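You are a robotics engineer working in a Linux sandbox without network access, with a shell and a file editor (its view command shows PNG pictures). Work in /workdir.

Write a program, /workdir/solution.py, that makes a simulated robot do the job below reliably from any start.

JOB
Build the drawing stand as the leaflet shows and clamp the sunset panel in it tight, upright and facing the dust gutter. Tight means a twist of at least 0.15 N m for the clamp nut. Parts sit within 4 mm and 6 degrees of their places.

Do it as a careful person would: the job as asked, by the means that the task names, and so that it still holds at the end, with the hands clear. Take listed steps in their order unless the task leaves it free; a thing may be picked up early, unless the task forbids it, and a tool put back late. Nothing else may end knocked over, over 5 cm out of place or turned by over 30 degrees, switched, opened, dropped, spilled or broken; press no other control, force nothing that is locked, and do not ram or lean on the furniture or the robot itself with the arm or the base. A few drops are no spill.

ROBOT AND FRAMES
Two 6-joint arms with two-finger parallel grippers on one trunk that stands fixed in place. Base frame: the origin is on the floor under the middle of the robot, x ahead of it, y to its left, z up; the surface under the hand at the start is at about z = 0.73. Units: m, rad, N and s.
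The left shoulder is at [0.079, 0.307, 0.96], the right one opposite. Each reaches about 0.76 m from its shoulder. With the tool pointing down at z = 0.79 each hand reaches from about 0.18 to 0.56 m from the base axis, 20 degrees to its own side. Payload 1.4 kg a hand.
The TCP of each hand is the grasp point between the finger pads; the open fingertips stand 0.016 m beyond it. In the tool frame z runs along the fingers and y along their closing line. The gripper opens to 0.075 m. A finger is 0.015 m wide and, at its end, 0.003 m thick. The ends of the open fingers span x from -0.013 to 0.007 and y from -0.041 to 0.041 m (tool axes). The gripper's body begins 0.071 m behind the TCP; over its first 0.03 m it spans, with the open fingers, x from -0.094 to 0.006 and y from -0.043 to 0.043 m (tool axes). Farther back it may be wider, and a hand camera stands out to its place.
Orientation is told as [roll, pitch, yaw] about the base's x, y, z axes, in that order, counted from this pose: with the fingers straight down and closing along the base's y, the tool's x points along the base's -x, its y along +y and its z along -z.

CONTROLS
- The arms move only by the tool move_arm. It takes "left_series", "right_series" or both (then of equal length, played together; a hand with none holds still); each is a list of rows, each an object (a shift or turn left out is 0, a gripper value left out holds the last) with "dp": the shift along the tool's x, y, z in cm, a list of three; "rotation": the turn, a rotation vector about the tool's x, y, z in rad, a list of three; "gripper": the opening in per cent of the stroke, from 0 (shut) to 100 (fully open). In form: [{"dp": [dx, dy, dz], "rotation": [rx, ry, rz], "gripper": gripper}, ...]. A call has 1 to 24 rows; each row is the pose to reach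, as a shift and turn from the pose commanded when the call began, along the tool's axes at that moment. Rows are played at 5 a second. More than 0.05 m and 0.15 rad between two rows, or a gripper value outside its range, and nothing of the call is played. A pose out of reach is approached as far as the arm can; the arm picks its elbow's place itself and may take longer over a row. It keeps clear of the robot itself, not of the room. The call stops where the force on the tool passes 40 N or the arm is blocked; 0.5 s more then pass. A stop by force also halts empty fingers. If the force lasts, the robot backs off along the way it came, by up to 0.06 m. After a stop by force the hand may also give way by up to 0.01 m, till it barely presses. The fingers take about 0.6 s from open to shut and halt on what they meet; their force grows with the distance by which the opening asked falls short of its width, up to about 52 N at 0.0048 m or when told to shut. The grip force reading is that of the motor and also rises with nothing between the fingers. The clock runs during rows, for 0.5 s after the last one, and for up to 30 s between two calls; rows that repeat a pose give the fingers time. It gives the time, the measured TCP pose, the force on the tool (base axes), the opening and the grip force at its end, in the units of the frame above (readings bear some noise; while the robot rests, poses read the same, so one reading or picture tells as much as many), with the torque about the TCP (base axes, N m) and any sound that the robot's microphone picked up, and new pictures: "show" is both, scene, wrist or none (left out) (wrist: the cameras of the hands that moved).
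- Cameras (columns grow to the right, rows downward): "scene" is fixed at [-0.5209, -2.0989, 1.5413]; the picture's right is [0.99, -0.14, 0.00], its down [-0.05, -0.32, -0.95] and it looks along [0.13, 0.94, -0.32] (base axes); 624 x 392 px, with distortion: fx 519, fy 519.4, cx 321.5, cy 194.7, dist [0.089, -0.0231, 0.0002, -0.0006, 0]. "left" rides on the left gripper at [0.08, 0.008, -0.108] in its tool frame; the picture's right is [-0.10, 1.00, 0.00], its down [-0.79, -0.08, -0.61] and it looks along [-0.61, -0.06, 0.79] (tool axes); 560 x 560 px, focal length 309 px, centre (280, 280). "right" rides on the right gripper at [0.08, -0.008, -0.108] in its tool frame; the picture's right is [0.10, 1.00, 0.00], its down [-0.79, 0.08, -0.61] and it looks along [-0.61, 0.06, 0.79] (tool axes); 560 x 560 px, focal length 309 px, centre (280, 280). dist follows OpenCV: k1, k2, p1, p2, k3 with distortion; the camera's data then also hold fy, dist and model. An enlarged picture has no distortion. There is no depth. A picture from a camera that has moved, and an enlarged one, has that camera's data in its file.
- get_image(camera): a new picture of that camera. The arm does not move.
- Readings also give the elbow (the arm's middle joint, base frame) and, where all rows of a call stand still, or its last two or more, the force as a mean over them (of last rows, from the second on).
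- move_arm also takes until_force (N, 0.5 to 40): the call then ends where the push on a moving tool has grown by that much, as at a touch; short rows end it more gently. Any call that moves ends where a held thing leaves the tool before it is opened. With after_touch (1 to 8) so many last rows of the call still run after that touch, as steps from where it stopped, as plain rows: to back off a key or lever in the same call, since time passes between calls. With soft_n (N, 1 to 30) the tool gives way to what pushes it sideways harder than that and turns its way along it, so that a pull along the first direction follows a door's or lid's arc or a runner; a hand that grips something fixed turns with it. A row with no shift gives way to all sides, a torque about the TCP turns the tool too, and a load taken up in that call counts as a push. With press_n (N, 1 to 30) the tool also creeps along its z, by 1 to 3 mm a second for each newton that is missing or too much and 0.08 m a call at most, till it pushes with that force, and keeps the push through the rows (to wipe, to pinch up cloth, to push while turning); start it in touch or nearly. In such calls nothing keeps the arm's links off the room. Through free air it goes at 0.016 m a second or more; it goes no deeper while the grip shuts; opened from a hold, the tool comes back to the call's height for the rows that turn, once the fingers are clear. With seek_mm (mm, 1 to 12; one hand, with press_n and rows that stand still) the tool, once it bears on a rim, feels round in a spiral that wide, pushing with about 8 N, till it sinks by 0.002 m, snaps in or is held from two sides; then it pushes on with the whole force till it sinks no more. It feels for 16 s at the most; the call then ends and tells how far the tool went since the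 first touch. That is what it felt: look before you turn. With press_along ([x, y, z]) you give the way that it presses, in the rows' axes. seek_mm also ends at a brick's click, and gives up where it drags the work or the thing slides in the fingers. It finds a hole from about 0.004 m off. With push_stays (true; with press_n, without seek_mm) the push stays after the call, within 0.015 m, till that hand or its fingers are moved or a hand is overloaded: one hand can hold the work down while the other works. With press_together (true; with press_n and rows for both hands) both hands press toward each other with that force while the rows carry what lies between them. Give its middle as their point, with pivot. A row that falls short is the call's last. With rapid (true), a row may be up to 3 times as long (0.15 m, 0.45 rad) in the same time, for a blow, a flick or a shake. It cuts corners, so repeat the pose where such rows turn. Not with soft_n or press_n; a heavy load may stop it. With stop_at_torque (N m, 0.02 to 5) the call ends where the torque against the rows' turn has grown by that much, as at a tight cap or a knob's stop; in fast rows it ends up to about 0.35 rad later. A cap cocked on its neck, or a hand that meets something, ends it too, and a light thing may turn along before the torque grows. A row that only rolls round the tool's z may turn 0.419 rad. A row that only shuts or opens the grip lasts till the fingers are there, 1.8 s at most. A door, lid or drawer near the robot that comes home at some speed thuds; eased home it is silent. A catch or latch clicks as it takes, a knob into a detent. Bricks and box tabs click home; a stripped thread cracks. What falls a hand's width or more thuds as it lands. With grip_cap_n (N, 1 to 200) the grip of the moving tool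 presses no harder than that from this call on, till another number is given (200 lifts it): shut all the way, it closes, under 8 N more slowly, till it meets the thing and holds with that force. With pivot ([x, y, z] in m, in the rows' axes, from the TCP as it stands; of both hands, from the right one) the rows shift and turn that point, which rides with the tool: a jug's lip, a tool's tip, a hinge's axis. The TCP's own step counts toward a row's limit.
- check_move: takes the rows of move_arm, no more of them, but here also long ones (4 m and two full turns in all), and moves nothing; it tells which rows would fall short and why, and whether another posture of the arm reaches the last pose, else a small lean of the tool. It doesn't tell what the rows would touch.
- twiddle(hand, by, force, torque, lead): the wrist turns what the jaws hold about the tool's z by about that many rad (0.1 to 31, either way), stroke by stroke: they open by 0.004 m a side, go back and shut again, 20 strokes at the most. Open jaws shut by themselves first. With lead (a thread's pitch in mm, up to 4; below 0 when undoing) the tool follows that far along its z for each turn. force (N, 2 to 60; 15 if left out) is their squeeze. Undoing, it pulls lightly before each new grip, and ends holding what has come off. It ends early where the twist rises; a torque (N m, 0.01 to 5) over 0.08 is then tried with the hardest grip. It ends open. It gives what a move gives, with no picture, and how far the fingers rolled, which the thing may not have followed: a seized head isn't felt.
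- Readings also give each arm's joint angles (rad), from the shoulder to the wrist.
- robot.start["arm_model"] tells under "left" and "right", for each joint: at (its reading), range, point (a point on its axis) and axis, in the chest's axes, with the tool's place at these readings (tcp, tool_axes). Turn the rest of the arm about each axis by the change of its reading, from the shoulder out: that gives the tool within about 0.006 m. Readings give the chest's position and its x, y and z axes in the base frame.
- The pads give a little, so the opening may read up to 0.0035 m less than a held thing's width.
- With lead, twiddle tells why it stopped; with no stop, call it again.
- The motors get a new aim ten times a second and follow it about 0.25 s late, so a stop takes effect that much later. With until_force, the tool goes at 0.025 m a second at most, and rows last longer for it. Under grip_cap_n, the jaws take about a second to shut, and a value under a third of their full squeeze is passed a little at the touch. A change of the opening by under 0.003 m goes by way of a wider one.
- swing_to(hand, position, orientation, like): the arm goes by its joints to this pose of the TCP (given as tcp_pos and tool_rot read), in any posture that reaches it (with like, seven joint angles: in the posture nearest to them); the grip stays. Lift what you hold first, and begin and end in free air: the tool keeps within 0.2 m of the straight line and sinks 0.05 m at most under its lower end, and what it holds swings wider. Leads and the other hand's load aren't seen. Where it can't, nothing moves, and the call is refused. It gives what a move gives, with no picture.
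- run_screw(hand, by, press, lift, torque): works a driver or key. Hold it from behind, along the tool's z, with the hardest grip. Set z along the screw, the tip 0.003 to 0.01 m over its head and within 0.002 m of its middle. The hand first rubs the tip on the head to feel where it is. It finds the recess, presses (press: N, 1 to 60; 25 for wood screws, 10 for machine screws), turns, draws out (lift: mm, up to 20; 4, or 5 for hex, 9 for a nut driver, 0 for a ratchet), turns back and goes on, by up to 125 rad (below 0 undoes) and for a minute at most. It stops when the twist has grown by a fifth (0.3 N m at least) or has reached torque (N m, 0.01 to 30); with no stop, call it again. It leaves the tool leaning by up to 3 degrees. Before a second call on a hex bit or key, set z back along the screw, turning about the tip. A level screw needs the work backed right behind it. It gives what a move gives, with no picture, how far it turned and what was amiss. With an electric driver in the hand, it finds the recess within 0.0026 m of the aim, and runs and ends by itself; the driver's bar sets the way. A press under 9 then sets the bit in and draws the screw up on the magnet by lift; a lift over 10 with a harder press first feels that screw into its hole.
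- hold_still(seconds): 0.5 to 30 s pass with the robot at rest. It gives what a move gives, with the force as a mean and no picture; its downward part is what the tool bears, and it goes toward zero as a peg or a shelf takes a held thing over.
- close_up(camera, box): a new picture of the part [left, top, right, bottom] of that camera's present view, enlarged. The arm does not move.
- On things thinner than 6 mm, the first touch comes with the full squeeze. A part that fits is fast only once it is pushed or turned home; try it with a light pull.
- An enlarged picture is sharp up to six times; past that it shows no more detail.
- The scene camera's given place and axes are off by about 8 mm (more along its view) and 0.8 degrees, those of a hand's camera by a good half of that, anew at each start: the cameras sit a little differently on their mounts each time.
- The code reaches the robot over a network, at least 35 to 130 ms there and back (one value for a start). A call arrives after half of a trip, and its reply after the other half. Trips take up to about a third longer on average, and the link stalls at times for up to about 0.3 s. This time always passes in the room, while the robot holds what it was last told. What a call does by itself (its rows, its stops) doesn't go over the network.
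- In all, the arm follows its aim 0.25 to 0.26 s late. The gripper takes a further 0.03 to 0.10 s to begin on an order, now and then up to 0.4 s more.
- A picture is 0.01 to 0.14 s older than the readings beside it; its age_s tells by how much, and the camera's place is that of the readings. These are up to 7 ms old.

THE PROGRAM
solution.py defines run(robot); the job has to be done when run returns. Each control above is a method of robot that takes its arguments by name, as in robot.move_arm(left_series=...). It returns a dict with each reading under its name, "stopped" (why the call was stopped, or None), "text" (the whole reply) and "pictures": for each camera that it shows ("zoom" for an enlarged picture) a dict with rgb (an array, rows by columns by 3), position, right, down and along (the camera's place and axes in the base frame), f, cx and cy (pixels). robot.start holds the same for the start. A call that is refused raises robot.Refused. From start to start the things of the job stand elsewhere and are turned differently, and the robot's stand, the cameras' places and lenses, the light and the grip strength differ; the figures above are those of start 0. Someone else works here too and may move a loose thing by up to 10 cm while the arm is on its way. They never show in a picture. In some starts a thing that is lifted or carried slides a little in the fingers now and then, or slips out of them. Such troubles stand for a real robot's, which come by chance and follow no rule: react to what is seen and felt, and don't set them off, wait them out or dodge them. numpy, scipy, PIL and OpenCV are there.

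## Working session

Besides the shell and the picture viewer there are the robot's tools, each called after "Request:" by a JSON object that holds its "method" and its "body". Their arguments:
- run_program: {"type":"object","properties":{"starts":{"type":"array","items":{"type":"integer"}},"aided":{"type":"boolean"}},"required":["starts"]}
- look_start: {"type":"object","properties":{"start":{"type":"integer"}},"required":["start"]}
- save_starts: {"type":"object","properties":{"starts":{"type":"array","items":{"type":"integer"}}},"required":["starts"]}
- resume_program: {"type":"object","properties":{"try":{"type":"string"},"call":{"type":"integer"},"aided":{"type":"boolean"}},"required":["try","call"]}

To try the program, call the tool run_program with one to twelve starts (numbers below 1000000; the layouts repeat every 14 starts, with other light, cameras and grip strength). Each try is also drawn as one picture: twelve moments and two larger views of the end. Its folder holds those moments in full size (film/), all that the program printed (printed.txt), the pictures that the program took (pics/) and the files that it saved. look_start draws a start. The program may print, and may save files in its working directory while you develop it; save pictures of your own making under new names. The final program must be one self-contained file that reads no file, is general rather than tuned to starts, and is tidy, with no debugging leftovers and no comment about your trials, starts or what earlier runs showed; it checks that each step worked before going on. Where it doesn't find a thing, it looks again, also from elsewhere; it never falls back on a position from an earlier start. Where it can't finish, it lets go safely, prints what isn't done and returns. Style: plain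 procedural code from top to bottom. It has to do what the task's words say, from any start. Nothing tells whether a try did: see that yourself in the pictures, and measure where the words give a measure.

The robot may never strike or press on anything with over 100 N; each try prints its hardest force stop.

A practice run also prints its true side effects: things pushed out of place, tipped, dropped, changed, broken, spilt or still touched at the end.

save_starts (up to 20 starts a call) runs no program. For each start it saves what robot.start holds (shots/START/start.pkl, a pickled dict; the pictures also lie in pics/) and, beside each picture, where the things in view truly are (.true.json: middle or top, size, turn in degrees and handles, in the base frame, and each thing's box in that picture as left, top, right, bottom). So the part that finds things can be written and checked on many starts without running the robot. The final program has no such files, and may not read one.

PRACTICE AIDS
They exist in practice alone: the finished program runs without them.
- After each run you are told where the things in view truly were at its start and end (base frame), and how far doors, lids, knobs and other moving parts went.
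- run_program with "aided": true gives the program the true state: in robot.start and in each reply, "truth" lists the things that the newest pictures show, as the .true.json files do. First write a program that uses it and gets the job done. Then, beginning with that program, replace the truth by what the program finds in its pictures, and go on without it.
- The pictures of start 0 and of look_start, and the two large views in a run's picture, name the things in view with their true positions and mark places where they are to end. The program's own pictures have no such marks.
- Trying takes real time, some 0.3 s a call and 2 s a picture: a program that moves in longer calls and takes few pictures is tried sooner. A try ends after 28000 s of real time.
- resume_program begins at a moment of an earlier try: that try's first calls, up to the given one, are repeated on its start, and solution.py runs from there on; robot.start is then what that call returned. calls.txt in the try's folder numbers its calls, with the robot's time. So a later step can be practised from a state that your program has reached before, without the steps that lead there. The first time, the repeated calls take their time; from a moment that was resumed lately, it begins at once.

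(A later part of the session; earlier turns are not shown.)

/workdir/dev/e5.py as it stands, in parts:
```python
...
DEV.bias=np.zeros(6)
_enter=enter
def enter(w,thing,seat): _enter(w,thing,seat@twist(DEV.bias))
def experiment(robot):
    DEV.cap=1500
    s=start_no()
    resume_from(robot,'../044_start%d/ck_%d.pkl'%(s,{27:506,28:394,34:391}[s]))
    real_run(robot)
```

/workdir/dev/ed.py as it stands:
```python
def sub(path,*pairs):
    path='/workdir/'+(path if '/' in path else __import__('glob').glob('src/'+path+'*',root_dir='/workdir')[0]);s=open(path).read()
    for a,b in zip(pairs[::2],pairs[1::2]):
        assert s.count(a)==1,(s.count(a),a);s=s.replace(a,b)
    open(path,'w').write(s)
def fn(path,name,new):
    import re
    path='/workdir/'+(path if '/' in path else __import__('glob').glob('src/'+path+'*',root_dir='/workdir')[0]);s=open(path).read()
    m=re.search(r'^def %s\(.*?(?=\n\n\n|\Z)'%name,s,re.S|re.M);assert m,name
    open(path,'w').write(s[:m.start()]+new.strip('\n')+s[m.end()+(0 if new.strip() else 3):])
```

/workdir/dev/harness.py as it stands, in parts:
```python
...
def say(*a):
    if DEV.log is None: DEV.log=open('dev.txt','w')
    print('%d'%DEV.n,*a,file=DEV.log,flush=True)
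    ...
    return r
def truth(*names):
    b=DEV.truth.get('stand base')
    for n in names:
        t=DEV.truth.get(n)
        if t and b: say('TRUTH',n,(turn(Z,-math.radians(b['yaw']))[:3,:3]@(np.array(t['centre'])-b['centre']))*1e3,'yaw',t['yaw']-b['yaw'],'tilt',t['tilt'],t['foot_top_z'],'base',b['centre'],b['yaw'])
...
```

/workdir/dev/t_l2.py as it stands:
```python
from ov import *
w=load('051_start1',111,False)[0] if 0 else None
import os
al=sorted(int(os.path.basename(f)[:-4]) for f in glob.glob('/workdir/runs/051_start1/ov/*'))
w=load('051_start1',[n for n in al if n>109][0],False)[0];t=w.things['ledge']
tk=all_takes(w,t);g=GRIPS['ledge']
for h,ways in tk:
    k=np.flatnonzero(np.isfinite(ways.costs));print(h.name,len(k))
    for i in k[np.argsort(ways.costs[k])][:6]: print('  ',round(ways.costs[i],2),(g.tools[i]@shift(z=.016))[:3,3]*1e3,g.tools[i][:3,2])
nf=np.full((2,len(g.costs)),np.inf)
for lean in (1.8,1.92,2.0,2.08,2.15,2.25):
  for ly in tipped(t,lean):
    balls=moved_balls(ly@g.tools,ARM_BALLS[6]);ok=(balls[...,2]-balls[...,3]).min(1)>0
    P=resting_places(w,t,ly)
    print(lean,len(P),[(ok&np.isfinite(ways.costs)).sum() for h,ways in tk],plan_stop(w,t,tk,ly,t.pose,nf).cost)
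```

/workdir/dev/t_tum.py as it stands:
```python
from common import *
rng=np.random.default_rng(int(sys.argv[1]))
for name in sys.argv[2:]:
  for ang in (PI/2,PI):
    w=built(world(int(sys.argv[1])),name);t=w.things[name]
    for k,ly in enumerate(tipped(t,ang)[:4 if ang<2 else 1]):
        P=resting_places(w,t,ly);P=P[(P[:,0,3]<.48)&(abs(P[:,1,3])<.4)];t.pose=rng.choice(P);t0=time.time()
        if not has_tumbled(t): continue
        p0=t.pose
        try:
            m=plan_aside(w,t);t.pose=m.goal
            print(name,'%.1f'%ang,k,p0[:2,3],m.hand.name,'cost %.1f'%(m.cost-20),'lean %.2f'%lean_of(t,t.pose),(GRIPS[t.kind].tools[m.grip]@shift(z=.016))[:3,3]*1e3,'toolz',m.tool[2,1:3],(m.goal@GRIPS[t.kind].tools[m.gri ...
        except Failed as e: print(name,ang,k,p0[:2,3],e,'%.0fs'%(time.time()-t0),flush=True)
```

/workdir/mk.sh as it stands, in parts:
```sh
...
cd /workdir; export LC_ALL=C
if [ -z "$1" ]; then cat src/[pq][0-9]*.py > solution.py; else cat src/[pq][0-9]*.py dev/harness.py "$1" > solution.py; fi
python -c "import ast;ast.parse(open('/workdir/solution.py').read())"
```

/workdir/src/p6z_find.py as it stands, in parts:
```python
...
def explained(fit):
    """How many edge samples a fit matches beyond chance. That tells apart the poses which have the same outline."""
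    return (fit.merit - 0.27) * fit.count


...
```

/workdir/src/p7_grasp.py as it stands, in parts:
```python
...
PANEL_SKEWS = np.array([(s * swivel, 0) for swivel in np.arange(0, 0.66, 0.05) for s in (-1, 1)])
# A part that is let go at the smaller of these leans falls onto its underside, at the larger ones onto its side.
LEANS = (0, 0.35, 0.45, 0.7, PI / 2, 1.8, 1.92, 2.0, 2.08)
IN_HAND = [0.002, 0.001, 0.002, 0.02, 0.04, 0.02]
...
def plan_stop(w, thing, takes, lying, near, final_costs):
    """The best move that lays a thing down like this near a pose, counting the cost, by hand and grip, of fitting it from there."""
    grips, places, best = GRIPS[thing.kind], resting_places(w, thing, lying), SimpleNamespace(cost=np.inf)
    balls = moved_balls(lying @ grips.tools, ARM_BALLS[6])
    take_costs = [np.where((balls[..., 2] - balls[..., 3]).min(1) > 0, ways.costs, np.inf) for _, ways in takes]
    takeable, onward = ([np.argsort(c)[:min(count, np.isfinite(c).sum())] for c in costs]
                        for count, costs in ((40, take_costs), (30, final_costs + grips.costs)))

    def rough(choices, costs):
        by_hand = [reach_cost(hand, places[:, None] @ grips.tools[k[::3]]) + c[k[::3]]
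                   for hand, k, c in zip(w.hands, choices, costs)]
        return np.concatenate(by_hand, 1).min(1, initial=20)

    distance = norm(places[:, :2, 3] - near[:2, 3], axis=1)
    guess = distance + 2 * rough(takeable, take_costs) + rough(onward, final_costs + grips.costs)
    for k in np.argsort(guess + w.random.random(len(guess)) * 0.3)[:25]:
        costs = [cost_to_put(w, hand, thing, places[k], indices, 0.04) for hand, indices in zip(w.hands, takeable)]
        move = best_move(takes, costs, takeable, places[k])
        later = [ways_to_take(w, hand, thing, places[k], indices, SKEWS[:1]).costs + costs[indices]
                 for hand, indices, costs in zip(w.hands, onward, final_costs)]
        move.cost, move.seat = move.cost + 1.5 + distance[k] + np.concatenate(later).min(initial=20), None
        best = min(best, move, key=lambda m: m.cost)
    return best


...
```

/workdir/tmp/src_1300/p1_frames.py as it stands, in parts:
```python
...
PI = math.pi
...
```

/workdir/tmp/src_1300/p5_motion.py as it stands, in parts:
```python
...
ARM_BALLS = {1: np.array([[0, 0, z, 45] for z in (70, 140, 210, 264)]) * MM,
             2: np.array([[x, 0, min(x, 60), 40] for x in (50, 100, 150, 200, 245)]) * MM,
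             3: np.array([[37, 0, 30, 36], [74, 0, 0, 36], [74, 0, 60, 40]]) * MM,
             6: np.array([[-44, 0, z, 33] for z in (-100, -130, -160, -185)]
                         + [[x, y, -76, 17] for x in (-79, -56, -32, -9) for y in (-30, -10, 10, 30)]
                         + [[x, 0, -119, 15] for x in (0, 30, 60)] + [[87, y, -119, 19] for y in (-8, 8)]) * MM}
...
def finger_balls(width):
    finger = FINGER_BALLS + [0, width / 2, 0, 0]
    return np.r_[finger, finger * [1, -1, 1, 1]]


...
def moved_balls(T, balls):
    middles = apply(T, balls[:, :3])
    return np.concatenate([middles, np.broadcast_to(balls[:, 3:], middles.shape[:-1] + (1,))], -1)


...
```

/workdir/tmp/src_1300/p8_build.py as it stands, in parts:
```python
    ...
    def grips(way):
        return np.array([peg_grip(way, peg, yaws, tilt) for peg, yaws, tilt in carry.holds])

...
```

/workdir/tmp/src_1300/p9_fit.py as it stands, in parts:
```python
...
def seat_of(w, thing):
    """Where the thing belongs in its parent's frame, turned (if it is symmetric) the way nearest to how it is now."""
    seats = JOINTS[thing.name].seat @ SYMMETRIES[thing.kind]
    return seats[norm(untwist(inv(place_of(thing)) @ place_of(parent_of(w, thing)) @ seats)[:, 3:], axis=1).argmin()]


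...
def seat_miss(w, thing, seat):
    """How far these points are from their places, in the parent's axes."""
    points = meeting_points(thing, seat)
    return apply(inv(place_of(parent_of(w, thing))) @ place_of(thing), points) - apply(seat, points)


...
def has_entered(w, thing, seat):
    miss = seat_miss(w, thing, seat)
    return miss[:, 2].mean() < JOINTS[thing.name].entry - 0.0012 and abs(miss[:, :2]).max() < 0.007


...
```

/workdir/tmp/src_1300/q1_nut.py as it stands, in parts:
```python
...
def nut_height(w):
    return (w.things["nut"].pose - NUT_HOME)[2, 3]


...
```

```bash
cd /workdir; cat src/p5_motion.py
```

```text
# ---------------------------------------------------------------- keeping clear

PLATFORM = np.array([[[-0.2, 0.185], [-0.42, 0.42], [0.83, 0.89]]])
TABLE = np.array([[[-1, 2], [-2, 2], [0, TABLE_Z]]])
# In the drawing board's frame: the leaflet that stands on it, and the other kit with its leaflet beside it.
NEIGHBOURS = np.array([[-340, 100, 278 + 24 * k, 480, 0, 80 + 66 * k] for k in range(4)]
                      + [[-1200, -425, 20, 400, 0, 55], [-1200, -590, 0, 400, 0, 170], [-1200, -430, 260, 480, 0, 280]]
                      ).reshape(-1, 3, 2) * MM
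# Balls (x, y, z, radius) that cover the links, by link.
ARM_BALLS = {1: np.array([[0, 0, z, 45] for z in (70, 140, 210, 264)]) * MM,
             2: np.array([[x, 0, min(x, 60), 40] for x in (50, 100, 150, 200, 245)]) * MM,
             3: np.array([[37, 0, 30, 36], [74, 0, 0, 36], [74, 0, 60, 40]]) * MM,
             6: np.array([[-44, 0, z, 33] for z in (-100, -130, -160, -185)]
                         + [[x, y, -76, 17] for x in (-79, -56, -32, -9) for y in (-30, -10, 10, 30)]
                         + [[x, 0, -119, 15] for x in (0, 30, 60)] + [[87, y, -119, 19] for y in (-8, 8)]) * MM}
FINGER_BALLS = np.array([[x, thick / 2, min(z, 14.5), thick / 2] for z, back, thick in zip(FINGER_Z, FINGER_BACK, FINGER_THICK)
                         for x in np.linspace(back + thick / 2, 7 - thick / 2, 3)]) * MM
ARMS_GAP = 0.015


def finger_balls(width):
    finger = FINGER_BALLS + [0, width / 2, 0, 0]
    return np.r_[finger, finger * [1, -1, 1, 1]]


def thing_balls(thing, radius=0.0):
    """Points all through a thing, as balls."""
    axes = [np.linspace(low, high, int((high - low) / 0.03) + 2) for low, high in thing.shape.bounds]
    return np.array(list(itertools.product(*axes, [radius])))


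def moved_balls(T, balls):
    middles = apply(T, balls[:, :3])
    return np.concatenate([middles, np.broadcast_to(balls[:, 3:], middles.shape[:-1] + (1,))], -1)


def arm_balls(hand, angles, width, load=None, slide=0.0):
    frames = chain(hand.root, angles)
    parts = [moved_balls(frames[link], balls) for link, balls in ARM_BALLS.items()]
    parts.append(moved_balls(frames[6], finger_balls(width)))
    if load:
        parts.append(moved_balls(frames[6] @ load.pose, thing_balls(load, slide)))
    return np.concatenate(parts, -2)


def box_distance(points, boxes):
    """How far each point is from the nearest box; below zero inside it."""
    columns = np.ascontiguousarray(points.reshape(-1, points.shape[-1]).T)
    beyond = abs(columns - boxes.mean(2, keepdims=True)) - np.diff(boxes) / 2
    return (np.sqrt((beyond.clip(0) ** 2).sum(1)) + beyond.max(1).clip(max=0)).min(0).reshape(points.shape[:-1])


def gap_to(balls, solids):
    """The least distance of each set of balls from solids (poses with boxes); beyond 5 cm it is only a bound."""
    least = np.ones(balls.shape[:-2])
    for T, boxes in solids:
        points = np.tensordot(balls[..., :3] - T[:3, 3], T[:3, :3], 1)
        gap = box_distance(points, np.c_[boxes[:, :, 0].min(0), boxes[:, :, 1].max(0)][None]) - balls[..., 3]
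        near = gap < 0.05
        if len(boxes) > 1 and near.any():
            gap[near] = box_distance(points[near], boxes) - balls[..., 3][near]
        least = np.minimum(least, gap.min(-1))
    return least


def gap_between(balls, others):
    a, b = balls[..., :3], np.swapaxes(others[..., :3], -1, -2)
    squares = (a * a).sum(-1, keepdims=True) + (b * b).sum(-2, keepdims=True) - 2 * a @ b
    return ((np.sqrt(abs(squares)) - others[..., None, :, 3]).min(-1) - balls[..., 3]).min(-1)


def held_by(w, hand):
    return next((thing for thing in known(w) if thing.carrier is hand), None)


def solids(w, without=()):
    """All that stands still, but for the things with these names."""
    found = [(np.eye(4), PLATFORM), (np.eye(4), TABLE)]
    found += [(place_of(t), t.shape.boxes) for t in known(w) if not is_hand(t.carrier) and t.name not in without]
    if w.things["board"].pose is not None:
        found.append((place_of(w.things["board"]), NEIGHBOURS))
    return found


def clearance(w, hand, joints, slide=0.0):
    """How far the arm keeps from everything at each row of joint readings, even if what it holds slides by so much."""
    other = other_hand(w, hand)
    balls = arm_balls(hand, true_angles(hand, joints), hand.width, held_by(w, hand), slide)
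    others = arm_balls(other, true_angles(other, other.joints), other.width, held_by(w, other))
    return np.minimum(gap_to(balls, solids(w)), gap_between(balls, others) - ARMS_GAP)


JOINT_LEVER = np.array([0.45, 0.45, 0.4, 0.25, 0.2, 0.13])


def apart(postures, others):
    """About how far the arm moves from each of some postures to each of the others."""
    return norm((postures[..., None, :] - others) * JOINT_LEVER, axis=-1)


def in_view(a, b, is_free):
    """Whether the joints can turn evenly from one posture to another."""
    way = np.linspace(a, b, int(norm((a - b) * JOINT_LEVER) / 0.012) + 4)
    return is_free(way[2::5]).all() and is_free(way).all()


def shortest_route(nodes, tolls, is_free):
    """The cheapest free route from the first of these postures to the second, or None."""
    cost, passed = apart(nodes, nodes) + 0.05 + tolls[:, None] + tolls, set()
    for _ in range(120):
        before = dijkstra(cost, indices=1, return_predecessors=True)[1]
        if before[0] < 0:
            break
        route = [0]
        while route[-1] != 1:
            route.append(before[route[-1]])
        for i, j in zip(route, route[1:]):
            if (i, j) not in passed and not in_view(nodes[i], nodes[j], is_free):
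                cost[[i, j]] *= 1.02
                cost[:, [i, j]] *= 1.02
                cost[i, j] = cost[j, i] = 0
                break
            passed.add((i, j))
        else:
            return nodes[route]
    return None


def grown_route(w, hand, nodes, is_free):
    """The same through narrow places: a tree of free steps grows from each end until the two see each other."""
    trees = [[nodes[:1]], [nodes[1:2]]]
    for tree, other in itertools.islice(itertools.cycle((trees, trees[::-1])), 60):
        tips, targets = (np.array([branch[-1] for branch in branches]) for branches in (tree, other))
        steps = w.random.normal([0, 0, 0.03, 0, 0, 0], np.repeat([0.05, 0.15], 3), (16, 6)) * (w.random.random((16, 6)) < 0.5)
        nearby, room = joints_for(hand, displaced(true_chain(hand, w.random.choice(tips, 16))[6], steps))
        aims = np.r_[nearby[room > 0], w.random.choice(nodes, 5), w.random.choice(targets, 2)]
        nearest, distance = apart(aims, tips).argmin(1), apart(aims, tips).min(1, keepdims=True)
        ways = tips[nearest] + np.linspace(0, (aims - tips[nearest]) * 0.12 / distance.clip(0.12), 11)
        for k, count in enumerate(is_free(ways[1:]).cumprod(0).sum(0)):
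            if count > 2:
                tree.append(np.r_[tree[nearest[k]], [ways[count, k]]])
                rest = other[apart(ways[count, k], targets).argmin()][::-1]
                if in_view(ways[count, k], rest[0], is_free):
                    return np.r_[tree[-1], rest][::1 if tree is trees[0] else -1]
    return None


def straightened(route, is_free):
    """A route without the postures that it can do without."""
    kept = [0]
    while kept[-1] < len(route) - 1:
        later = range(len(route) - 1, kept[-1] + 1, -1)
        kept.append(next((k for k in later if in_view(route[kept[-1]], route[k], is_free)), kept[-1] + 1))
    return route[kept]


def free_route(w, hand, goal, gap):
    """Postures, from the present one to the goal, between which the joints can turn evenly without a touch; or None.

    The arm keeps the given gap near both ends, or what little it has there, and a wide one on the way.
    """
    ends, slide = np.array([hand.joints, goal]), max(gap - 0.007, 0)
    end_gaps = clearance(w, hand, ends, slide) - 0.002

    def is_free(postures):
        from_ends = apart(postures, ends)
        needed = np.minimum(end_gaps + 0.05 * from_ends, gap + 0.1 * (from_ends - 0.15).clip(0))
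        return clearance(w, hand, postures, slide) > needed.min(-1).clip(max=0.015)

    tools = true_chain(hand, ends)[6]
    raised = [shift(z=up) @ T @ shift(z=-back) for T in tools for up in (0, 0.04, 0.09, 0.15, 0.21) for back in (0, 0.06, 0.12)]
    direct = true_chain(hand, np.linspace(*ends, 200))[6]
    aside = displaced(direct, w.random.normal([0, 0, 0.08, 0, 0, 0], np.repeat([0.08, 0.2], 3), (200, 6)))
    spare, room = joints_for(hand, np.r_[raised, aside])
    spare = spare[room > 0.02]
    nodes = np.r_[ends, spare[is_free(spare)]]
    too_high = (true_chain(hand, nodes)[6][:, 2, 3] - tools[:, 2, 3].max()).clip(0) * bool(held_by(w, hand))
    route = shortest_route(nodes, 1.5 * too_high, is_free)
    if route is None:
        route = grown_route(w, hand, nodes, is_free)
    return None if route is None else straightened(route, is_free)


# ---------------------------------------------------------------- moving

STROKE = 0.075
STIFFNESS = np.array([300, 300, 250, 14, 14, 11])
SHAKE = np.outer([1, -0.85, 0.7, -0.55, 0.4, -0.2, 0], [3, 5, -6, 14, -14, 12]) * 1e-3


def take_reading(w, reading):
    w.reading = reading
    for hand in w.hands:
        note_joints(w, hand, solve_chain(hand.shoulder, read_pose(reading, hand.name))[0])
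        hand.width = reading[hand.name + "_grip_width"]


def note_fall(w, thing):
    """A thing has fallen from where it was. It has to be found anew, and may lie on any side."""
    assume(w, thing, None, shift(z=TABLE_Z - corners(thing)[:, 2].min()) @ place_of(thing), NUDGED)
    thing.trust, thing.fell, thing.sits = -FULL_TRUST, True, False


def check_holds(w):
    """Shut a grip that has gone slack again, and see whether the fingers still hold their thing."""
    for hand in w.hands:
        thing = held_by(w, hand)
        if thing and w.reading[hand.name + "_gripper_force"] < 20:
            take_reading(w, w.robot.move_arm(**{hand.name + "_series": [{"gripper": 0}] * 4}))
        if thing and hand.width < 0.0015:
            note_fall(w, thing)
            raise Failed(f"the {thing.name} slipped out of the fingers")


def aimed_joints(hand):
    return solve_chain(hand.shoulder, hand.aim)[0]


def aimed_pose(hand):
    """Where the tool would truly be if nothing held it back."""
    return true_chain(hand, aimed_joints(hand))[6]


def play(w, moves, opening=None, **options):
    """Play rows of joint readings, given as (hand, rows) pairs of equal length. Tells why it stopped, or None."""
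    for first in range(0, len(moves[0][1]), 24):
        series, aims = {}, {}
        for hand, rows in moves:
            aims[hand.name] = chain(hand.shoulder, np.array(rows[first:first + 24]))[6]
            grip = {} if opening is None else {"gripper": float(np.clip(100 * opening / STROKE, 0, 100))}
            series[hand.name + "_series"] = [{"dp": (100 * x[:3]).tolist(), "rotation": x[3:].tolist(), **grip}
                                             for x in untwist(inv(hand.aim) @ aims[hand.name])]
        take_reading(w, w.robot.move_arm(**series, **options))
        for hand, _ in moves:
            hand.aim = read_pose(w.reading, hand.name) if w.reading["stopped"] else aims[hand.name][-1]
        if w.reading["stopped"]:
            break
    check_holds(w)
    return w.reading["stopped"]


def evenly(hand, postures, pace):
    """Rows through these postures, starting at the present aim, with the tool moving `pace` metres a row at most."""
    rows = [aimed_joints(hand)]
    for goal in postures:
        fine = chain(hand.shoulder, np.linspace(rows[-1], goal, 9))[6]
        steps = untwist(inv(fine[:-1]) @ fine[1:])
        longest = 8 * max(norm(steps[:, :3], axis=1).max(), norm(steps[:, 3:], axis=1).max() / 3)
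        rows += list(np.linspace(rows[-1], goal, int(longest / pace) + 2)[1:])
    return rows[1:]


def go_through(w, hand, postures, pace, exactly=False, opening=None):
    """Move through free air. To end exactly, a dying shake frees the joints from their friction."""
    rows = evenly(hand, postures, pace)
    stopped = play(w, [(hand, rows + list(rows[-1] + SHAKE if exactly else []))], opening)
    off = untwist(inv(hand.aim) @ read_pose(w.reading, hand.name))
    if exactly or norm(off[:3]) > 0.004 or norm(off[3:]) > 0.025:
        hand.aim = hand.aim @ twist(off * (0.6 if norm(off[:3]) < 0.002 else 1))
    if stopped or norm(off[:3]) > 0.02 or norm(off[3:]) > 0.1:
        raise Failed(f"the {hand.name} arm did not get there ({stopped or 'it fell short'})")


def travel(w, hand, joints, opening=None):
    """Go to a posture by a way that touches nothing."""
    if norm((joints - hand.joints) * JOINT_LEVER) > 0.003:
        for gap in (0.015, 0.01, 0.005, 0.003):
            route = free_route(w, hand, joints, gap)
            if route is not None:
                break
        else:
            raise Failed(f"the {hand.name} arm has no free way")
        go_through(w, hand, np.repeat(route[1:], 2, 0)[:-1], (gap + 0.005) * (1.5 if held_by(w, hand) else 2.15))
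    if opening is not None and abs(opening - hand.width) > 0.002:
        set_grip(w, hand, opening)


def postures_for(hand, poses):
    joints, room = joints_for(hand, np.array(poses))
    if room.min() < -0.02:
        raise Failed(f"a pose is out of the {hand.name} arm's reach")
    return joints


def straight(A, B):
    step = untwist(inv(A) @ B)
    return between(A, B, int(max(norm(step[:3]) / 0.02, norm(step[3:]) / 0.1)) + 1)


def glide(w, hand, T, pace=0.02, exactly=False, opening=None):
    """Take the tool straight to the pose T."""
    go_through(w, hand, postures_for(hand, straight(tool_pose(hand), T)), pace, exactly, opening)


def settle(w, hand, T, points, tolerance):
    """Correct the tool by its readings until these points (tool frame) are where they would be with it at T."""
    for _ in range(10):
        miss = (apply(tool_pose(hand), points) - apply(T, points)) * [1, 1, 0.6]
        if norm(miss, axis=1).max() < tolerance:
            break
        glide(w, hand, T, 0.008, True)
        tolerance *= 1.08


def press_through(w, hand, rows, **options):
    """Play rows whether or not something holds the tool back. A tremor keeps the joints free."""
    tremor = 0.6 * SHAKE[0] * (-1) ** np.arange(len(rows))[:, None]
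    tremor[-1] = 0
    return play(w, [(hand, rows + tremor)], **options)


def bearing(hand, poses, point, push):
    """Rows that hold the tool at these poses while a point of it (tool frame) pushes down on something this hard."""
    rows = postures_for(hand, poses)
    frames = true_chain(hand, rows)
    at = frames[6][:, :3, :3] @ point + frames[6][:, :3, 3]
    torques = [push * np.cross(at - F[:, :3, 3], F[:, :3, axis])[:, 2] for F, axis in zip(frames, JOINT_AXES)]
    return rows + np.transpose(torques) / STIFFNESS


def relax(w, hand):
    """Stop pressing: aim the tool at where it is."""
    play(w, [(hand, list(hand.joints + 0.6 * SHAKE))])


def set_grip(w, hand, opening, **options):
    play(w, [(hand, [aimed_joints(hand)])], opening, **options)


def park(w, hand):
    travel(w, hand, np.array([0.35 * hand.side, -0.35, 0.2, 1.25, 0, 0]), None if held_by(w, hand) else STROKE)
```

```bash
cd /workdir/dev; python - <<'EOF'
from ed import *
sub('p7','''1.8, 1.92, 2.0, 2.08)''','''1.8, 1.92, 2.0, 2.08, PI)''','''    balls = moved_balls(lying @ grips.tools, ARM_BALLS[6])
    take_costs = [np.where((balls[..., 2] - balls[..., 3]).min(1) > 0, ways.costs, np.inf) for _, ways in takes]
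''','''    balls = np.array([moved_balls(T, np.r_[ARM_BALLS[6], finger_balls(width)]) for T, width in zip(lying @ grips.tools, grips.openings)])
    take_costs = [np.where((balls[..., 2] - balls[..., 3]).min(1) > 0.0012, ways.costs, np.inf) for _, ways in takes]
''','''# A part that is let go at the smaller of these leans falls onto its underside, at the larger ones onto its side.''','''# A part that is let go at the first of these leans comes to lie on its underside, at the next ones on its side.''')
EOF
export OMP_NUM_THREADS=1; python t_l2.py | tail -12 & python t_tum.py 3 ledge gutter > ../tmp/o1; wait; cat ../tmp/o1
```

```text
1.8 381 [np.int64(0), np.int64(0)] inf
1.8 381 [np.int64(0), np.int64(0)] inf
1.92 378 [np.int64(146), np.int64(0)] 25.438778773905856
1.92 378 [np.int64(146), np.int64(0)] 25.201187179841416
2.0 374 [np.int64(184), np.int64(0)] 24.732966043818017
2.0 374 [np.int64(184), np.int64(0)] 24.732966027256644
2.08 371 [np.int64(208), np.int64(1)] 24.7329660377899
2.08 371 [np.int64(208), np.int64(1)] 24.732966027256644
2.15 371 [np.int64(226), np.int64(1)] 24.732966027256644
2.15 371 [np.int64(226), np.int64(1)] 24.732966027256644
2.25 370 [np.int64(239), np.int64(1)] 24.732966027256644
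2.25 370 [np.int64(239), np.int64(1)] 24.732966027256644
ledge 1.6 0 [0.36 0.18] left cost 4.8 lean 0.35 [ 0.  9. 12.] toolz [ 0. -1.] [ 0.94 -0.34] 6s
ledge 1.6 1 [ 0.29 -0.36] right cost 5.5 lean 0.35 [25. -9. 12.] toolz [ 0. -1.] [ 0.94 -0.34] 6s
ledge 3.1 0 [ 0.32 -0.36] right cost 5.0 lean 1.92 [0. 0. 8.] toolz [-0. -1.] [-0.94 -0.34] 6s
gutter 1.6 0 [ 0.36 -0.32] right cost 5.8 lean 0.35 [ 0.  9. 10.] toolz [-0. -1.] [-0.94 -0.34] 4s
gutter 1.6 1 [ 0.46 -0.36] right cost 5.7 lean 0.35 [ 0. -9. 10.] toolz [ 0. -1.] [-0.94 -0.34] 3s
gutter 3.1 0 [0.29 0.31] left cost 4.7 lean 2.08 [0. 0. 7.] toolz [-0.   -0.98] [-0.87 -0.48] 8s
```

```bash
cd /workdir/dev; cat seats.py; sed -i "/^ *say(/d" ../src/p9_fit.py ../src/q1_nut.py; grep -n "say(" ../src/*; python - <<'EOF'
from ed import *
sub('dev/harness.py','''def truth(*names):''','''_enter=enter
def enter(w,t,seat):
    _enter(w,t,seat);say('lowered',seat_miss(w,t,seat).ravel()*1e3)
_laj=look_at_joint
def look_at_joint(w,t):
    _laj(w,t);s=t.moves[-1].seat;say('home' if has_entered(w,t,s) else 'stuck',seat_miss(w,t,s).ravel()*1e3)
_cs=check_seat
def check_seat(w,t):
    try: _cs(w,t)
    finally: say('released',t.sits,seat_miss(w,t,seat_of(w,t)).ravel()*1e3)
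_tn=turn_nut
def turn_nut(w,h,f):
    r=_tn(w,h,f);say('stroke','0 %.2f h %.1f'%(r,nut_height(w)*1e3));return r
def truth(*names):''')
EOF
cd ..; ./chk.sh; ./mk.sh dev/e1.py
```

```text
import sys,glob,re,numpy as np
for d in sorted(glob.glob('/workdir/runs/%s*'%sys.argv[1])):
    print('==',d[14:],end='');on=False
    for l in open(d+'/dev.txt'):
        if ' TAKE' in l:
            on=len(sys.argv)<3 or any(k in l for k in sys.argv[2:])
            if on: print('\n'+re.sub(r' +',' ',re.sub(r'\.\d?(?=[ \]])','',l.strip()).replace('TAKE ','')),end=': ')
        m=re.match(r'(\d+) (lowered|stuck|home|released).*\[(.*)\]',l)
        if m and on:
            v=np.array(m[3].split(),float).reshape(-1,3)
            print('%s(%.1f %.1f %.1f)'%({'lowered':'| '+m[1]+'L'}.get(m[2],m[2][0]),*v[:,:2].mean(0),v[:,2].max()),end=' ')
        if 'PRINT' in l or 'CARRY' in l: print('\n  '+l.strip()[:70],end=' ')
        if '    at ' in l: print('@',' '.join(l.split(' > ')[-4:]).strip(),end=' ')
    print()
undefined: set()
```

Request:
{"method": "run_program", "body": {"starts": [43,44,46,54]}}

```text
start 43: the program ran to its end; ended at 933 s after 495 calls; force stops 0; side effects: none; picture: runs/052_start43/film.png
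truly, at the start (base frame, m): stand base middle [0.349, 0.023, 0.759], turned -19.0 degrees; stand post middle [0.417, -0.225, 0.748], turned 180.0 degrees; stand post middle [0.473, -0.225, 0.748], turned 180.0 degrees; head rail middle [0.26, -0.277, 0.753], turned 66.0 degrees; grooved ledge middle [0.457, 0.285, 0.751], turned -70.0 degrees; dust gutter middle [0.324, 0.285, 0.74], turned -67.0 degrees; sunset panel middle [0.609, -0.175, 0.829], turned -90.0 degrees; panel clamp middle [0.568, 0.24, 0.75], turned 57.0 degrees; clamp nut middle [0.622, -0.422, 0.737], turned 62.0 degrees; drawing board middle [0.632, 0.025, 0.734], turned -90.0 degrees; slotted block middle [0.607, -0.175, 0.753], turned -90.0 degrees; rammer middle [0.502, 0.433, 0.756], turned -90.0 degrees
truly, at the end (base frame, m): stand base middle [0.315, -0.1, 0.752], turned -91.0 degrees; stand post middle [0.354, -0.171, 0.835], turned -92.0 degrees; stand post middle [0.356, -0.03, 0.835], turned -92.0 degrees; head rail middle [0.355, -0.101, 0.933], turned -91.0 degrees; grooved ledge middle [0.327, -0.1, 0.772], turned -91.0 degrees; dust gutter middle [0.28, -0.1, 0.765], turned -91.0 degrees; sunset panel middle [0.337, -0.099, 0.85], turned -91.0 degrees; panel clamp middle [0.347, -0.1, 0.931], turned -91.0 degrees; clamp nut middle [0.355, -0.101, 0.949], turned 49.0 degrees; press nut middle [0.435, 0.45, 0.737], turned -90.0 degrees; rammer holder middle [0.525, 0.485, 0.74], turned -90.0 degrees
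The stand is built and the panel is clamped; the nut took 0.44 N m.

start 44: the program ran to its end; ended at 989 s after 551 calls; force stops 0; side effects: none; picture: runs/052_start44/film.png
truly, at the start (base frame, m): stand base middle [0.433, 0.075, 0.761], turned 81.0 degrees; stand post middle [0.419, -0.185, 0.748], turned 180.0 degrees; stand post middle [0.475, -0.185, 0.748], turned 180.0 degrees; head rail middle [0.613, -0.32, 0.761], turned -30.0 degrees; grooved ledge middle [0.604, 0.166, 0.751], turned -70.0 degrees; dust gutter middle [0.547, 0.378, 0.749], turned -25.0 degrees; sunset panel middle [0.611, -0.135, 0.829], turned -90.0 degrees; panel clamp middle [0.38, 0.276, 0.746], turned 112.0 degrees; clamp nut middle [0.339, -0.134, 0.737], turned 119.0 degrees; drawing board middle [0.634, 0.065, 0.734], turned -90.0 degrees; slotted block middle [0.609, -0.135, 0.753], turned -90.0 degrees
truly, at the end (base frame, m): stand base middle [0.317, -0.1, 0.752], turned -90.0 degrees; stand post middle [0.357, -0.17, 0.835], turned -91.0 degrees; stand post middle [0.357, -0.03, 0.835], turned -91.0 degrees; head rail middle [0.357, -0.099, 0.934], turned 89.0 degrees; grooved ledge middle [0.329, -0.1, 0.772], turned -91.0 degrees; dust gutter middle [0.282, -0.099, 0.765], turned -90.0 degrees; sunset panel middle [0.339, -0.1, 0.85], turned -91.0 degrees; panel clamp middle [0.349, -0.098, 0.931], turned -91.0 degrees; clamp nut middle [0.357, -0.099, 0.949], turned 77.0 degrees; press nut middle [0.435, 0.5, 0.737], turned -90.0 degrees; rammer middle [0.502, 0.483, 0.756], turned -90.0 degrees; press nut middle [0.435, 0.57, 0.737], turned -90.0 degrees; rammer middle [0.502, 0.535, 0.756], turned -90.0 degrees; rammer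 middle [0.548, 0.509, 0.756], turned -90.0 degrees; rammer middle [0.502, 0.587, 0.756], turned -90.0 degrees; rammer holder middle [0.525, 0.535, 0.74], turned -90.0 degrees
The stand is built and the panel is clamped; the nut took 0.36 N m.

start 46: the program ran to its end; ended at 1289 s after 685 calls; force stops 0; side effects: none; picture: runs/052_start46/film.png
truly, at the start (base frame, m): stand base middle [0.354, 0.014, 0.76], turned -39.0 degrees; stand post middle [0.417, -0.238, 0.748], turned -178.0 degrees; stand post middle [0.473, -0.236, 0.748], turned -178.0 degrees; head rail middle [0.645, -0.397, 0.759], turned -38.0 degrees; grooved ledge middle [0.352, 0.265, 0.75], turned -50.0 degrees; dust gutter middle [0.474, 0.275, 0.749], turned -88.0 degrees; sunset panel middle [0.607, -0.18, 0.829], turned -88.0 degrees; panel clamp middle [0.552, 0.324, 0.75], turned 161.0 degrees; clamp nut middle [0.621, -0.024, 0.746], turned -118.0 degrees; drawing board middle [0.621, 0.021, 0.734], turned -88.0 degrees
truly, at the end (base frame, m): stand base middle [0.312, -0.099, 0.752], turned -88.0 degrees; stand post middle [0.354, -0.168, 0.835], turned 91.0 degrees; stand post middle [0.351, -0.028, 0.835], turned 91.0 degrees; head rail middle [0.352, -0.098, 0.933], turned 91.0 degrees; grooved ledge middle [0.324, -0.098, 0.772], turned -89.0 degrees; dust gutter middle [0.277, -0.101, 0.765], turned 92.0 degrees; sunset panel middle [0.334, -0.097, 0.85], turned -89.0 degrees; panel clamp middle [0.345, -0.097, 0.931], turned -88.0 degrees; clamp nut middle [0.352, -0.098, 0.949], turned -177.0 degrees; press nut middle [0.435, 0.5, 0.737], turned -90.0 degrees; rammer middle [0.502, 0.483, 0.756], turned -90.0 degrees; rammer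 middle [0.502, 0.535, 0.756], turned -90.0 degrees; press nut middle [0.435, 0.57, 0.737], turned -90.0 degrees; rammer middle [0.548, 0.509, 0.756], turned -90.0 degrees; rammer middle [0.502, 0.587, 0.756], turned -90.0 degrees; rammer holder middle [0.525, 0.535, 0.74], turned -90.0 degrees
Trouble: a pose is out of the left arm's reach
The stand is built and the panel is clamped; the nut took 0.36 N m.

start 54: the program ran to its end; ended at 1151 s after 625 calls; force stops 0; side effects: none; picture: runs/052_start54/film.png
truly, at the start (base frame, m): stand base middle [0.439, -0.037, 0.761], turned 16.0 degrees; stand post middle [0.467, -0.275, 0.748], turned -180.0 degrees; stand post middle [0.523, -0.275, 0.748], turned -180.0 degrees; head rail middle [0.745, -0.348, 0.762], turned 94.0 degrees; grooved ledge middle [0.477, 0.235, 0.751], turned -90.0 degrees; dust gutter middle [0.598, 0.248, 0.749], turned -106.0 degrees; sunset panel middle [0.659, -0.225, 0.829], turned -90.0 degrees; panel clamp middle [0.359, 0.212, 0.741], turned -99.0 degrees; press nut middle [0.485, 0.4, 0.737], turned -90.0 degrees; press nut middle [0.485, 0.47, 0.737], turned -90.0 degrees; rammer middle [0.552, 0.435, 0.756], turned -90.0 degrees; rammer middle [0.552, 0.383, 0.756], turned -90.0 degrees; rammer middle [0.552, 0.487, 0.756], turned -90.0 degrees; rammer holder middle [0.575, 0.435, 0.74], turned -90.0 degrees; rammer middle [0.598, 0.409, 0.756], turned -90.0 degrees; rammer middle [0.598, 0.461, 0.756], turned -90.0 degrees
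truly, at the end (base frame, m): stand base middle [0.326, -0.097, 0.752], turned -88.0 degrees; stand post middle [0.369, -0.165, 0.835], turned -88.0 degrees; stand post middle [0.364, -0.025, 0.835], turned -89.0 degrees; head rail middle [0.366, -0.095, 0.934], turned -88.0 degrees; grooved ledge middle [0.338, -0.097, 0.772], turned -88.0 degrees; sunset panel middle [0.348, -0.097, 0.85], turned -88.0 degrees; panel clamp middle [0.358, -0.095, 0.931], turned -88.0 degrees; clamp nut middle [0.366, -0.095, 0.949], turned 149.0 degrees; press nut middle [0.485, 0.4, 0.737], turned -90.0 degrees; press nut middle [0.485, 0.47, 0.737], turned -90.0 degrees; rammer middle [0.552, 0.383, 0.756], turned -90.0 degrees; rammer middle [0.552, 0.435, 0.756], turned -90.0 degrees; rammer middle [0.552, 0.487, 0.756], turned -90.0 degrees; rammer middle [0.598, 0.409, 0.756], turned -90.0 degrees
Trouble: the gutter is not where it was
The stand is built and the panel is clamped; the nut took 0.42 N m.
```

```bash
cd /workdir; python dev/seats.py 052 | cut -c1-330
```

```text
== 052_start43
26 rail right [ 0 -0 20 0 -0 3141] skew 0.00 cost 21 [ 250 -360 730]: 
  42 CARRY [349.3  22.4 737.5] [ 313.7 -100.   730. ] cost 1.9 
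60 post 1 right [ 0 8 71 -681 -681 -1461] skew 0.00 cost 0 True: | 88L(1.0 -0.2 15.1) h(0.3 -0.2 0.4) r(0.0 0.0 0.0) 
99 post 2 right [ 0 8 71 -681 -681 -1461] skew 0.00 cost 0 True: | 120L(1.4 2.4 19.7) s(1.1 -0.9 20.1) | 130L(0.1 3.3 19.7) s(-0.9 -1.5 20.4) | 143L(-0.2 -0.9 15.5) h(0.3 -0.2 0.5) r(0.0 0.0 -0.0) 
154 ledge left [ -31 0 21 0 -174 0 ] skew 0.00 cost 4 True: | 179L(0.1 -0.2 7.5) h(-0.4 0.3 0.4) r(0.0 0.0 0.0) 
187 gutter left [ 1 -0 22 273 -0 3129] skew 0.00 cost 0 True: r(0.0 0.0 0.0) 
220 rail right [ -1 0 19 0 -174 0 ] skew 0.00 cost 0 True: | 240L(0.6 -0.9 15.0) h(0.8 -2.5 0.6) r(0.0 0.0 0.0) 
250 panel left [ -90 0 72 0 -1309 0 ] skew 0.25 cost 1 True: | 278L(-2.0 -0.5 11.3) h(0.2 -0.2 2.0) r(0.0 0.0 -0.0) 
291 clamp left [ -3 0 20 0 -523 0 ] skew 0.00 cost 0 True: | 316L(-1.4 -0.8 20.4) h(-0.3 -0.6 0.4) r(0.0 0.0 0.0) 
327 nut right [ -6 0 19 0 -523 0 ] skew 0.00 cost 0 True: | 348L(0.6 -1.4 3.6) h(0.3 0.4 0.2) r(0.0 0.0 -0.0) 
  495 PRINT The stand is built and the panel is clamped; the nut took 0. 
== 052_start44
26 nut right [ 0 0 19 -0 -0 -2618] skew 0.00 cost 21 [ 320 -270 730]: 
  41 CARRY [430.   75.5 739.9] [350.1  80.  737.1] cost 3.8 
  61 CARRY [354.1  75.  739.5] [ 314.4 -100.   730. ] cost 2.3 
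81 post 1 right [ 0 8 -71 -1702 1702 793] skew 0.00 cost 0 True: | 112L(-0.1 -0.2 15.1) h(0.0 -0.6 1.2) r(0.0 0.0 -0.0) 
152 post 2 right [ 0 8 71 -681 -681 -1461] skew 0.00 cost 0 True: | 172L(0.1 -1.0 15.8) h(-0.5 -0.2 0.6) r(0.0 0.0 0.0) 
183 ledge left [ -31 0 21 0 -174 0 ] skew 0.15 cost 5 True: | 215L(-1.1 -0.7 9.6) h(0.6 0.5 1.3) r(0.0 0.0 0.0) 
224 gutter left [ -1 0 22 0 -174 0 ] skew 0.00 cost 0 True: r(0.0 0.0 0.0) 
257 rail right [ 2 -0 19 545 -0 3093] skew 0.00 cost 0 True: | 278L(1.2 -0.3 15.7) h(-0.1 -0.6 0.7) r(0.0 0.0 0.0) 
288 panel right [ 85 0 61 0 698 0 ] skew 0.25 cost 1 True: | 318L(3.0 0.5 11.4) h(-2.0 -0.2 2.0) r(0.0 0.0 -0.0) 
331 clamp left [ 0 -0 21 0 -0 3141] skew 0.00 cost 1 [460 -0 739]: 
348 clamp right [ 1 -0 20 273 -0 3129] skew 0.00 cost 0 True: | 369L(0.2 -0.9 19.5) h(0.6 -0.4 1.1) r(0.0 0.0 -0.0) 
380 nut right [ -0 0 19 -125 16 2877] skew 0.00 cost 0 True: | 404L(-0.2 -1.0 3.8) h(-0.1 -0.1 0.5) r(0.0 0.0 0.0) 
  551 PRINT The stand is built and the panel is clamped; the nut took 0. 
== 052_start46
  26 CARRY [354.7  13.7 738.4] [ 308.3 -100.   730. ] cost 0.8 
44 post 1 right [ 0 8 -90 -1643 1643 855] skew 0.15 cost 2 True: | 68L(-0.8 -0.9 15.6) h(-0.4 -0.2 1.3) r(0.0 0.0 -0.0) 
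79 post 2 left [ 0 8 52 -681 681 1461] skew 0.00 cost 0 True: | 116L(-1.0 3.2 20.5) s(-2.2 -1.2 21.4) | 137L(2.0 -2.0 13.3) h(0.4 0.0 1.5) r(0.0 0.0 0.0) 
147 ledge left [ -31 0 21 0 -174 0 ] skew 0.00 cost 4 True: | 168L(-0.4 0.9 8.3) h(-0.4 0.6 0.3) r(0.0 0.0 0.0) 
177 gutter left [-0 0 23 0 -0 0] skew 0.00 cost 0 True: r(0.0 0.0 0.0) 
218 rail right [ -3 0 18 0 -610 0 ] skew 0.00 cost 0 True: | 244L(2.0 -1.2 14.7) h(0.6 0.1 0.7) r(0.0 0.0 -0.0) 
253 panel left [ -90 0 72 0 -1309 0 ] skew 0.05 cost 0 True: | 293L(-2.6 1.0 11.0) h(2.0 -1.8 15.5) s(2.8 -0.9 15.3) s(4.8 -0.3 16.1) | 327L(-3.3 2.3 11.3) h(2.8 -1.2 15.1) s(5.1 -1.0 15.9) | 363L(-0.9 2.2 14.6) s(-3.1 -0.7 24.4) 
  384 PRINT Trouble: a pose is out of the left arm's reach @ enter enter bearing postures_for | 429L(-1.8 2.1 13.7) h(-1.5 0.4 0.2) r(0.0 0.0 0.0) 
443 clamp left [ 0 0 23 -0 -0 -1570] skew 0.00 cost 1 [460 -0 739]: 
459 clamp right [ 1 -0 20 273 -0 3129] skew 0.00 cost 0 True: | 480L(1.5 -0.1 20.0) h(0.9 0.3 0.3) r(0.0 0.0 0.0) 
491 nut right [ -0 -6 18 478 -478 1517] skew 0.00 cost 0 True: | 516L(-0.1 3.5 8.5) s(0.3 -1.3 8.8) | 527L(0.3 -3.2 3.4) h(0.1 1.1 0.0) r(0.0 0.0 0.0) 
  685 PRINT The stand is built and the panel is clamped; the nut took 0. 
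== 052_start54
  26 CARRY [437.1 -36.5 740.3] [320.1  40.  734.8] cost 3.5 
  44 CARRY [313.6  40.3 735.8] [ 325. -100.  730.] cost 0.4 
64 post 1 right [ 0 9 70 -748 -748 -1438 ] skew 0.00 cost 1 True: | 95L(-1.4 -0.1 16.0) h(-0.8 0.1 1.5) r(0.0 0.0 0.0) 
106 post 2 right [ 0 8 71 -681 -681 -1461] skew 0.00 cost 0 True: | 129L(-2.2 4.7 20.2) s(0.1 -2.7 20.8) | 145L(0.0 -1.3 15.5) h(0.9 -0.3 0.4) r(0.0 0.0 -0.0) 
156 ledge left [ -31 0 21 0 -174 0 ] skew 0.00 cost 4 True: | 182L(0.4 0.8 10.6) h(-0.3 0.2 1.5) r(0.0 0.0 0.0) 
192 gutter left [-0 0 23 0 -0 0] skew 0.15 cost 0 True: 
  201 PRINT Trouble: the gutter is not where it was @ next_move add_part take take 
228 gutter left [ 1 -0 22 273 -0 3129] skew 0.15 cost 1 True: r(0.0 0.0 0.0) 
264 rail right [ 2 -4 41 1078 -622 1868] skew 0.00 cost 5 [ 495 -180 739]: 
280 rail right [ -0 0 20 0 -87 0 ] skew 0.00 cost 0 True: | 306L(0.4 -0.9 13.8) h(0.7 -0.2 1.0) r(0.0 0.0 -0.0) 
316 panel right [ 86 0 59 0 959 0 ] skew 0.50 cost 2 True: | 345L(3.6 0.9 11.6) h(0.8 0.1 -0.7) r(0.0 0.0 -0.0) 
385 clamp left [ -3 0 20 0 -523 0 ] skew 0.00 cost 0 True: | 414L(-1.3 -1.4 18.4) h(-1.0 -0.2 0.9) r(0.0 0.0 0.0) 
451 nut right [ -1 1 18 -68 -165 -783] skew 0.00 cost 0 True: | 470L(0.7 -0.5 7.5) h(0.0 -0.1 0.2) r(0.0 0.0 0.0) 
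  625 PRINT The stand is built and the panel is clamped; the nut took 0. 
```

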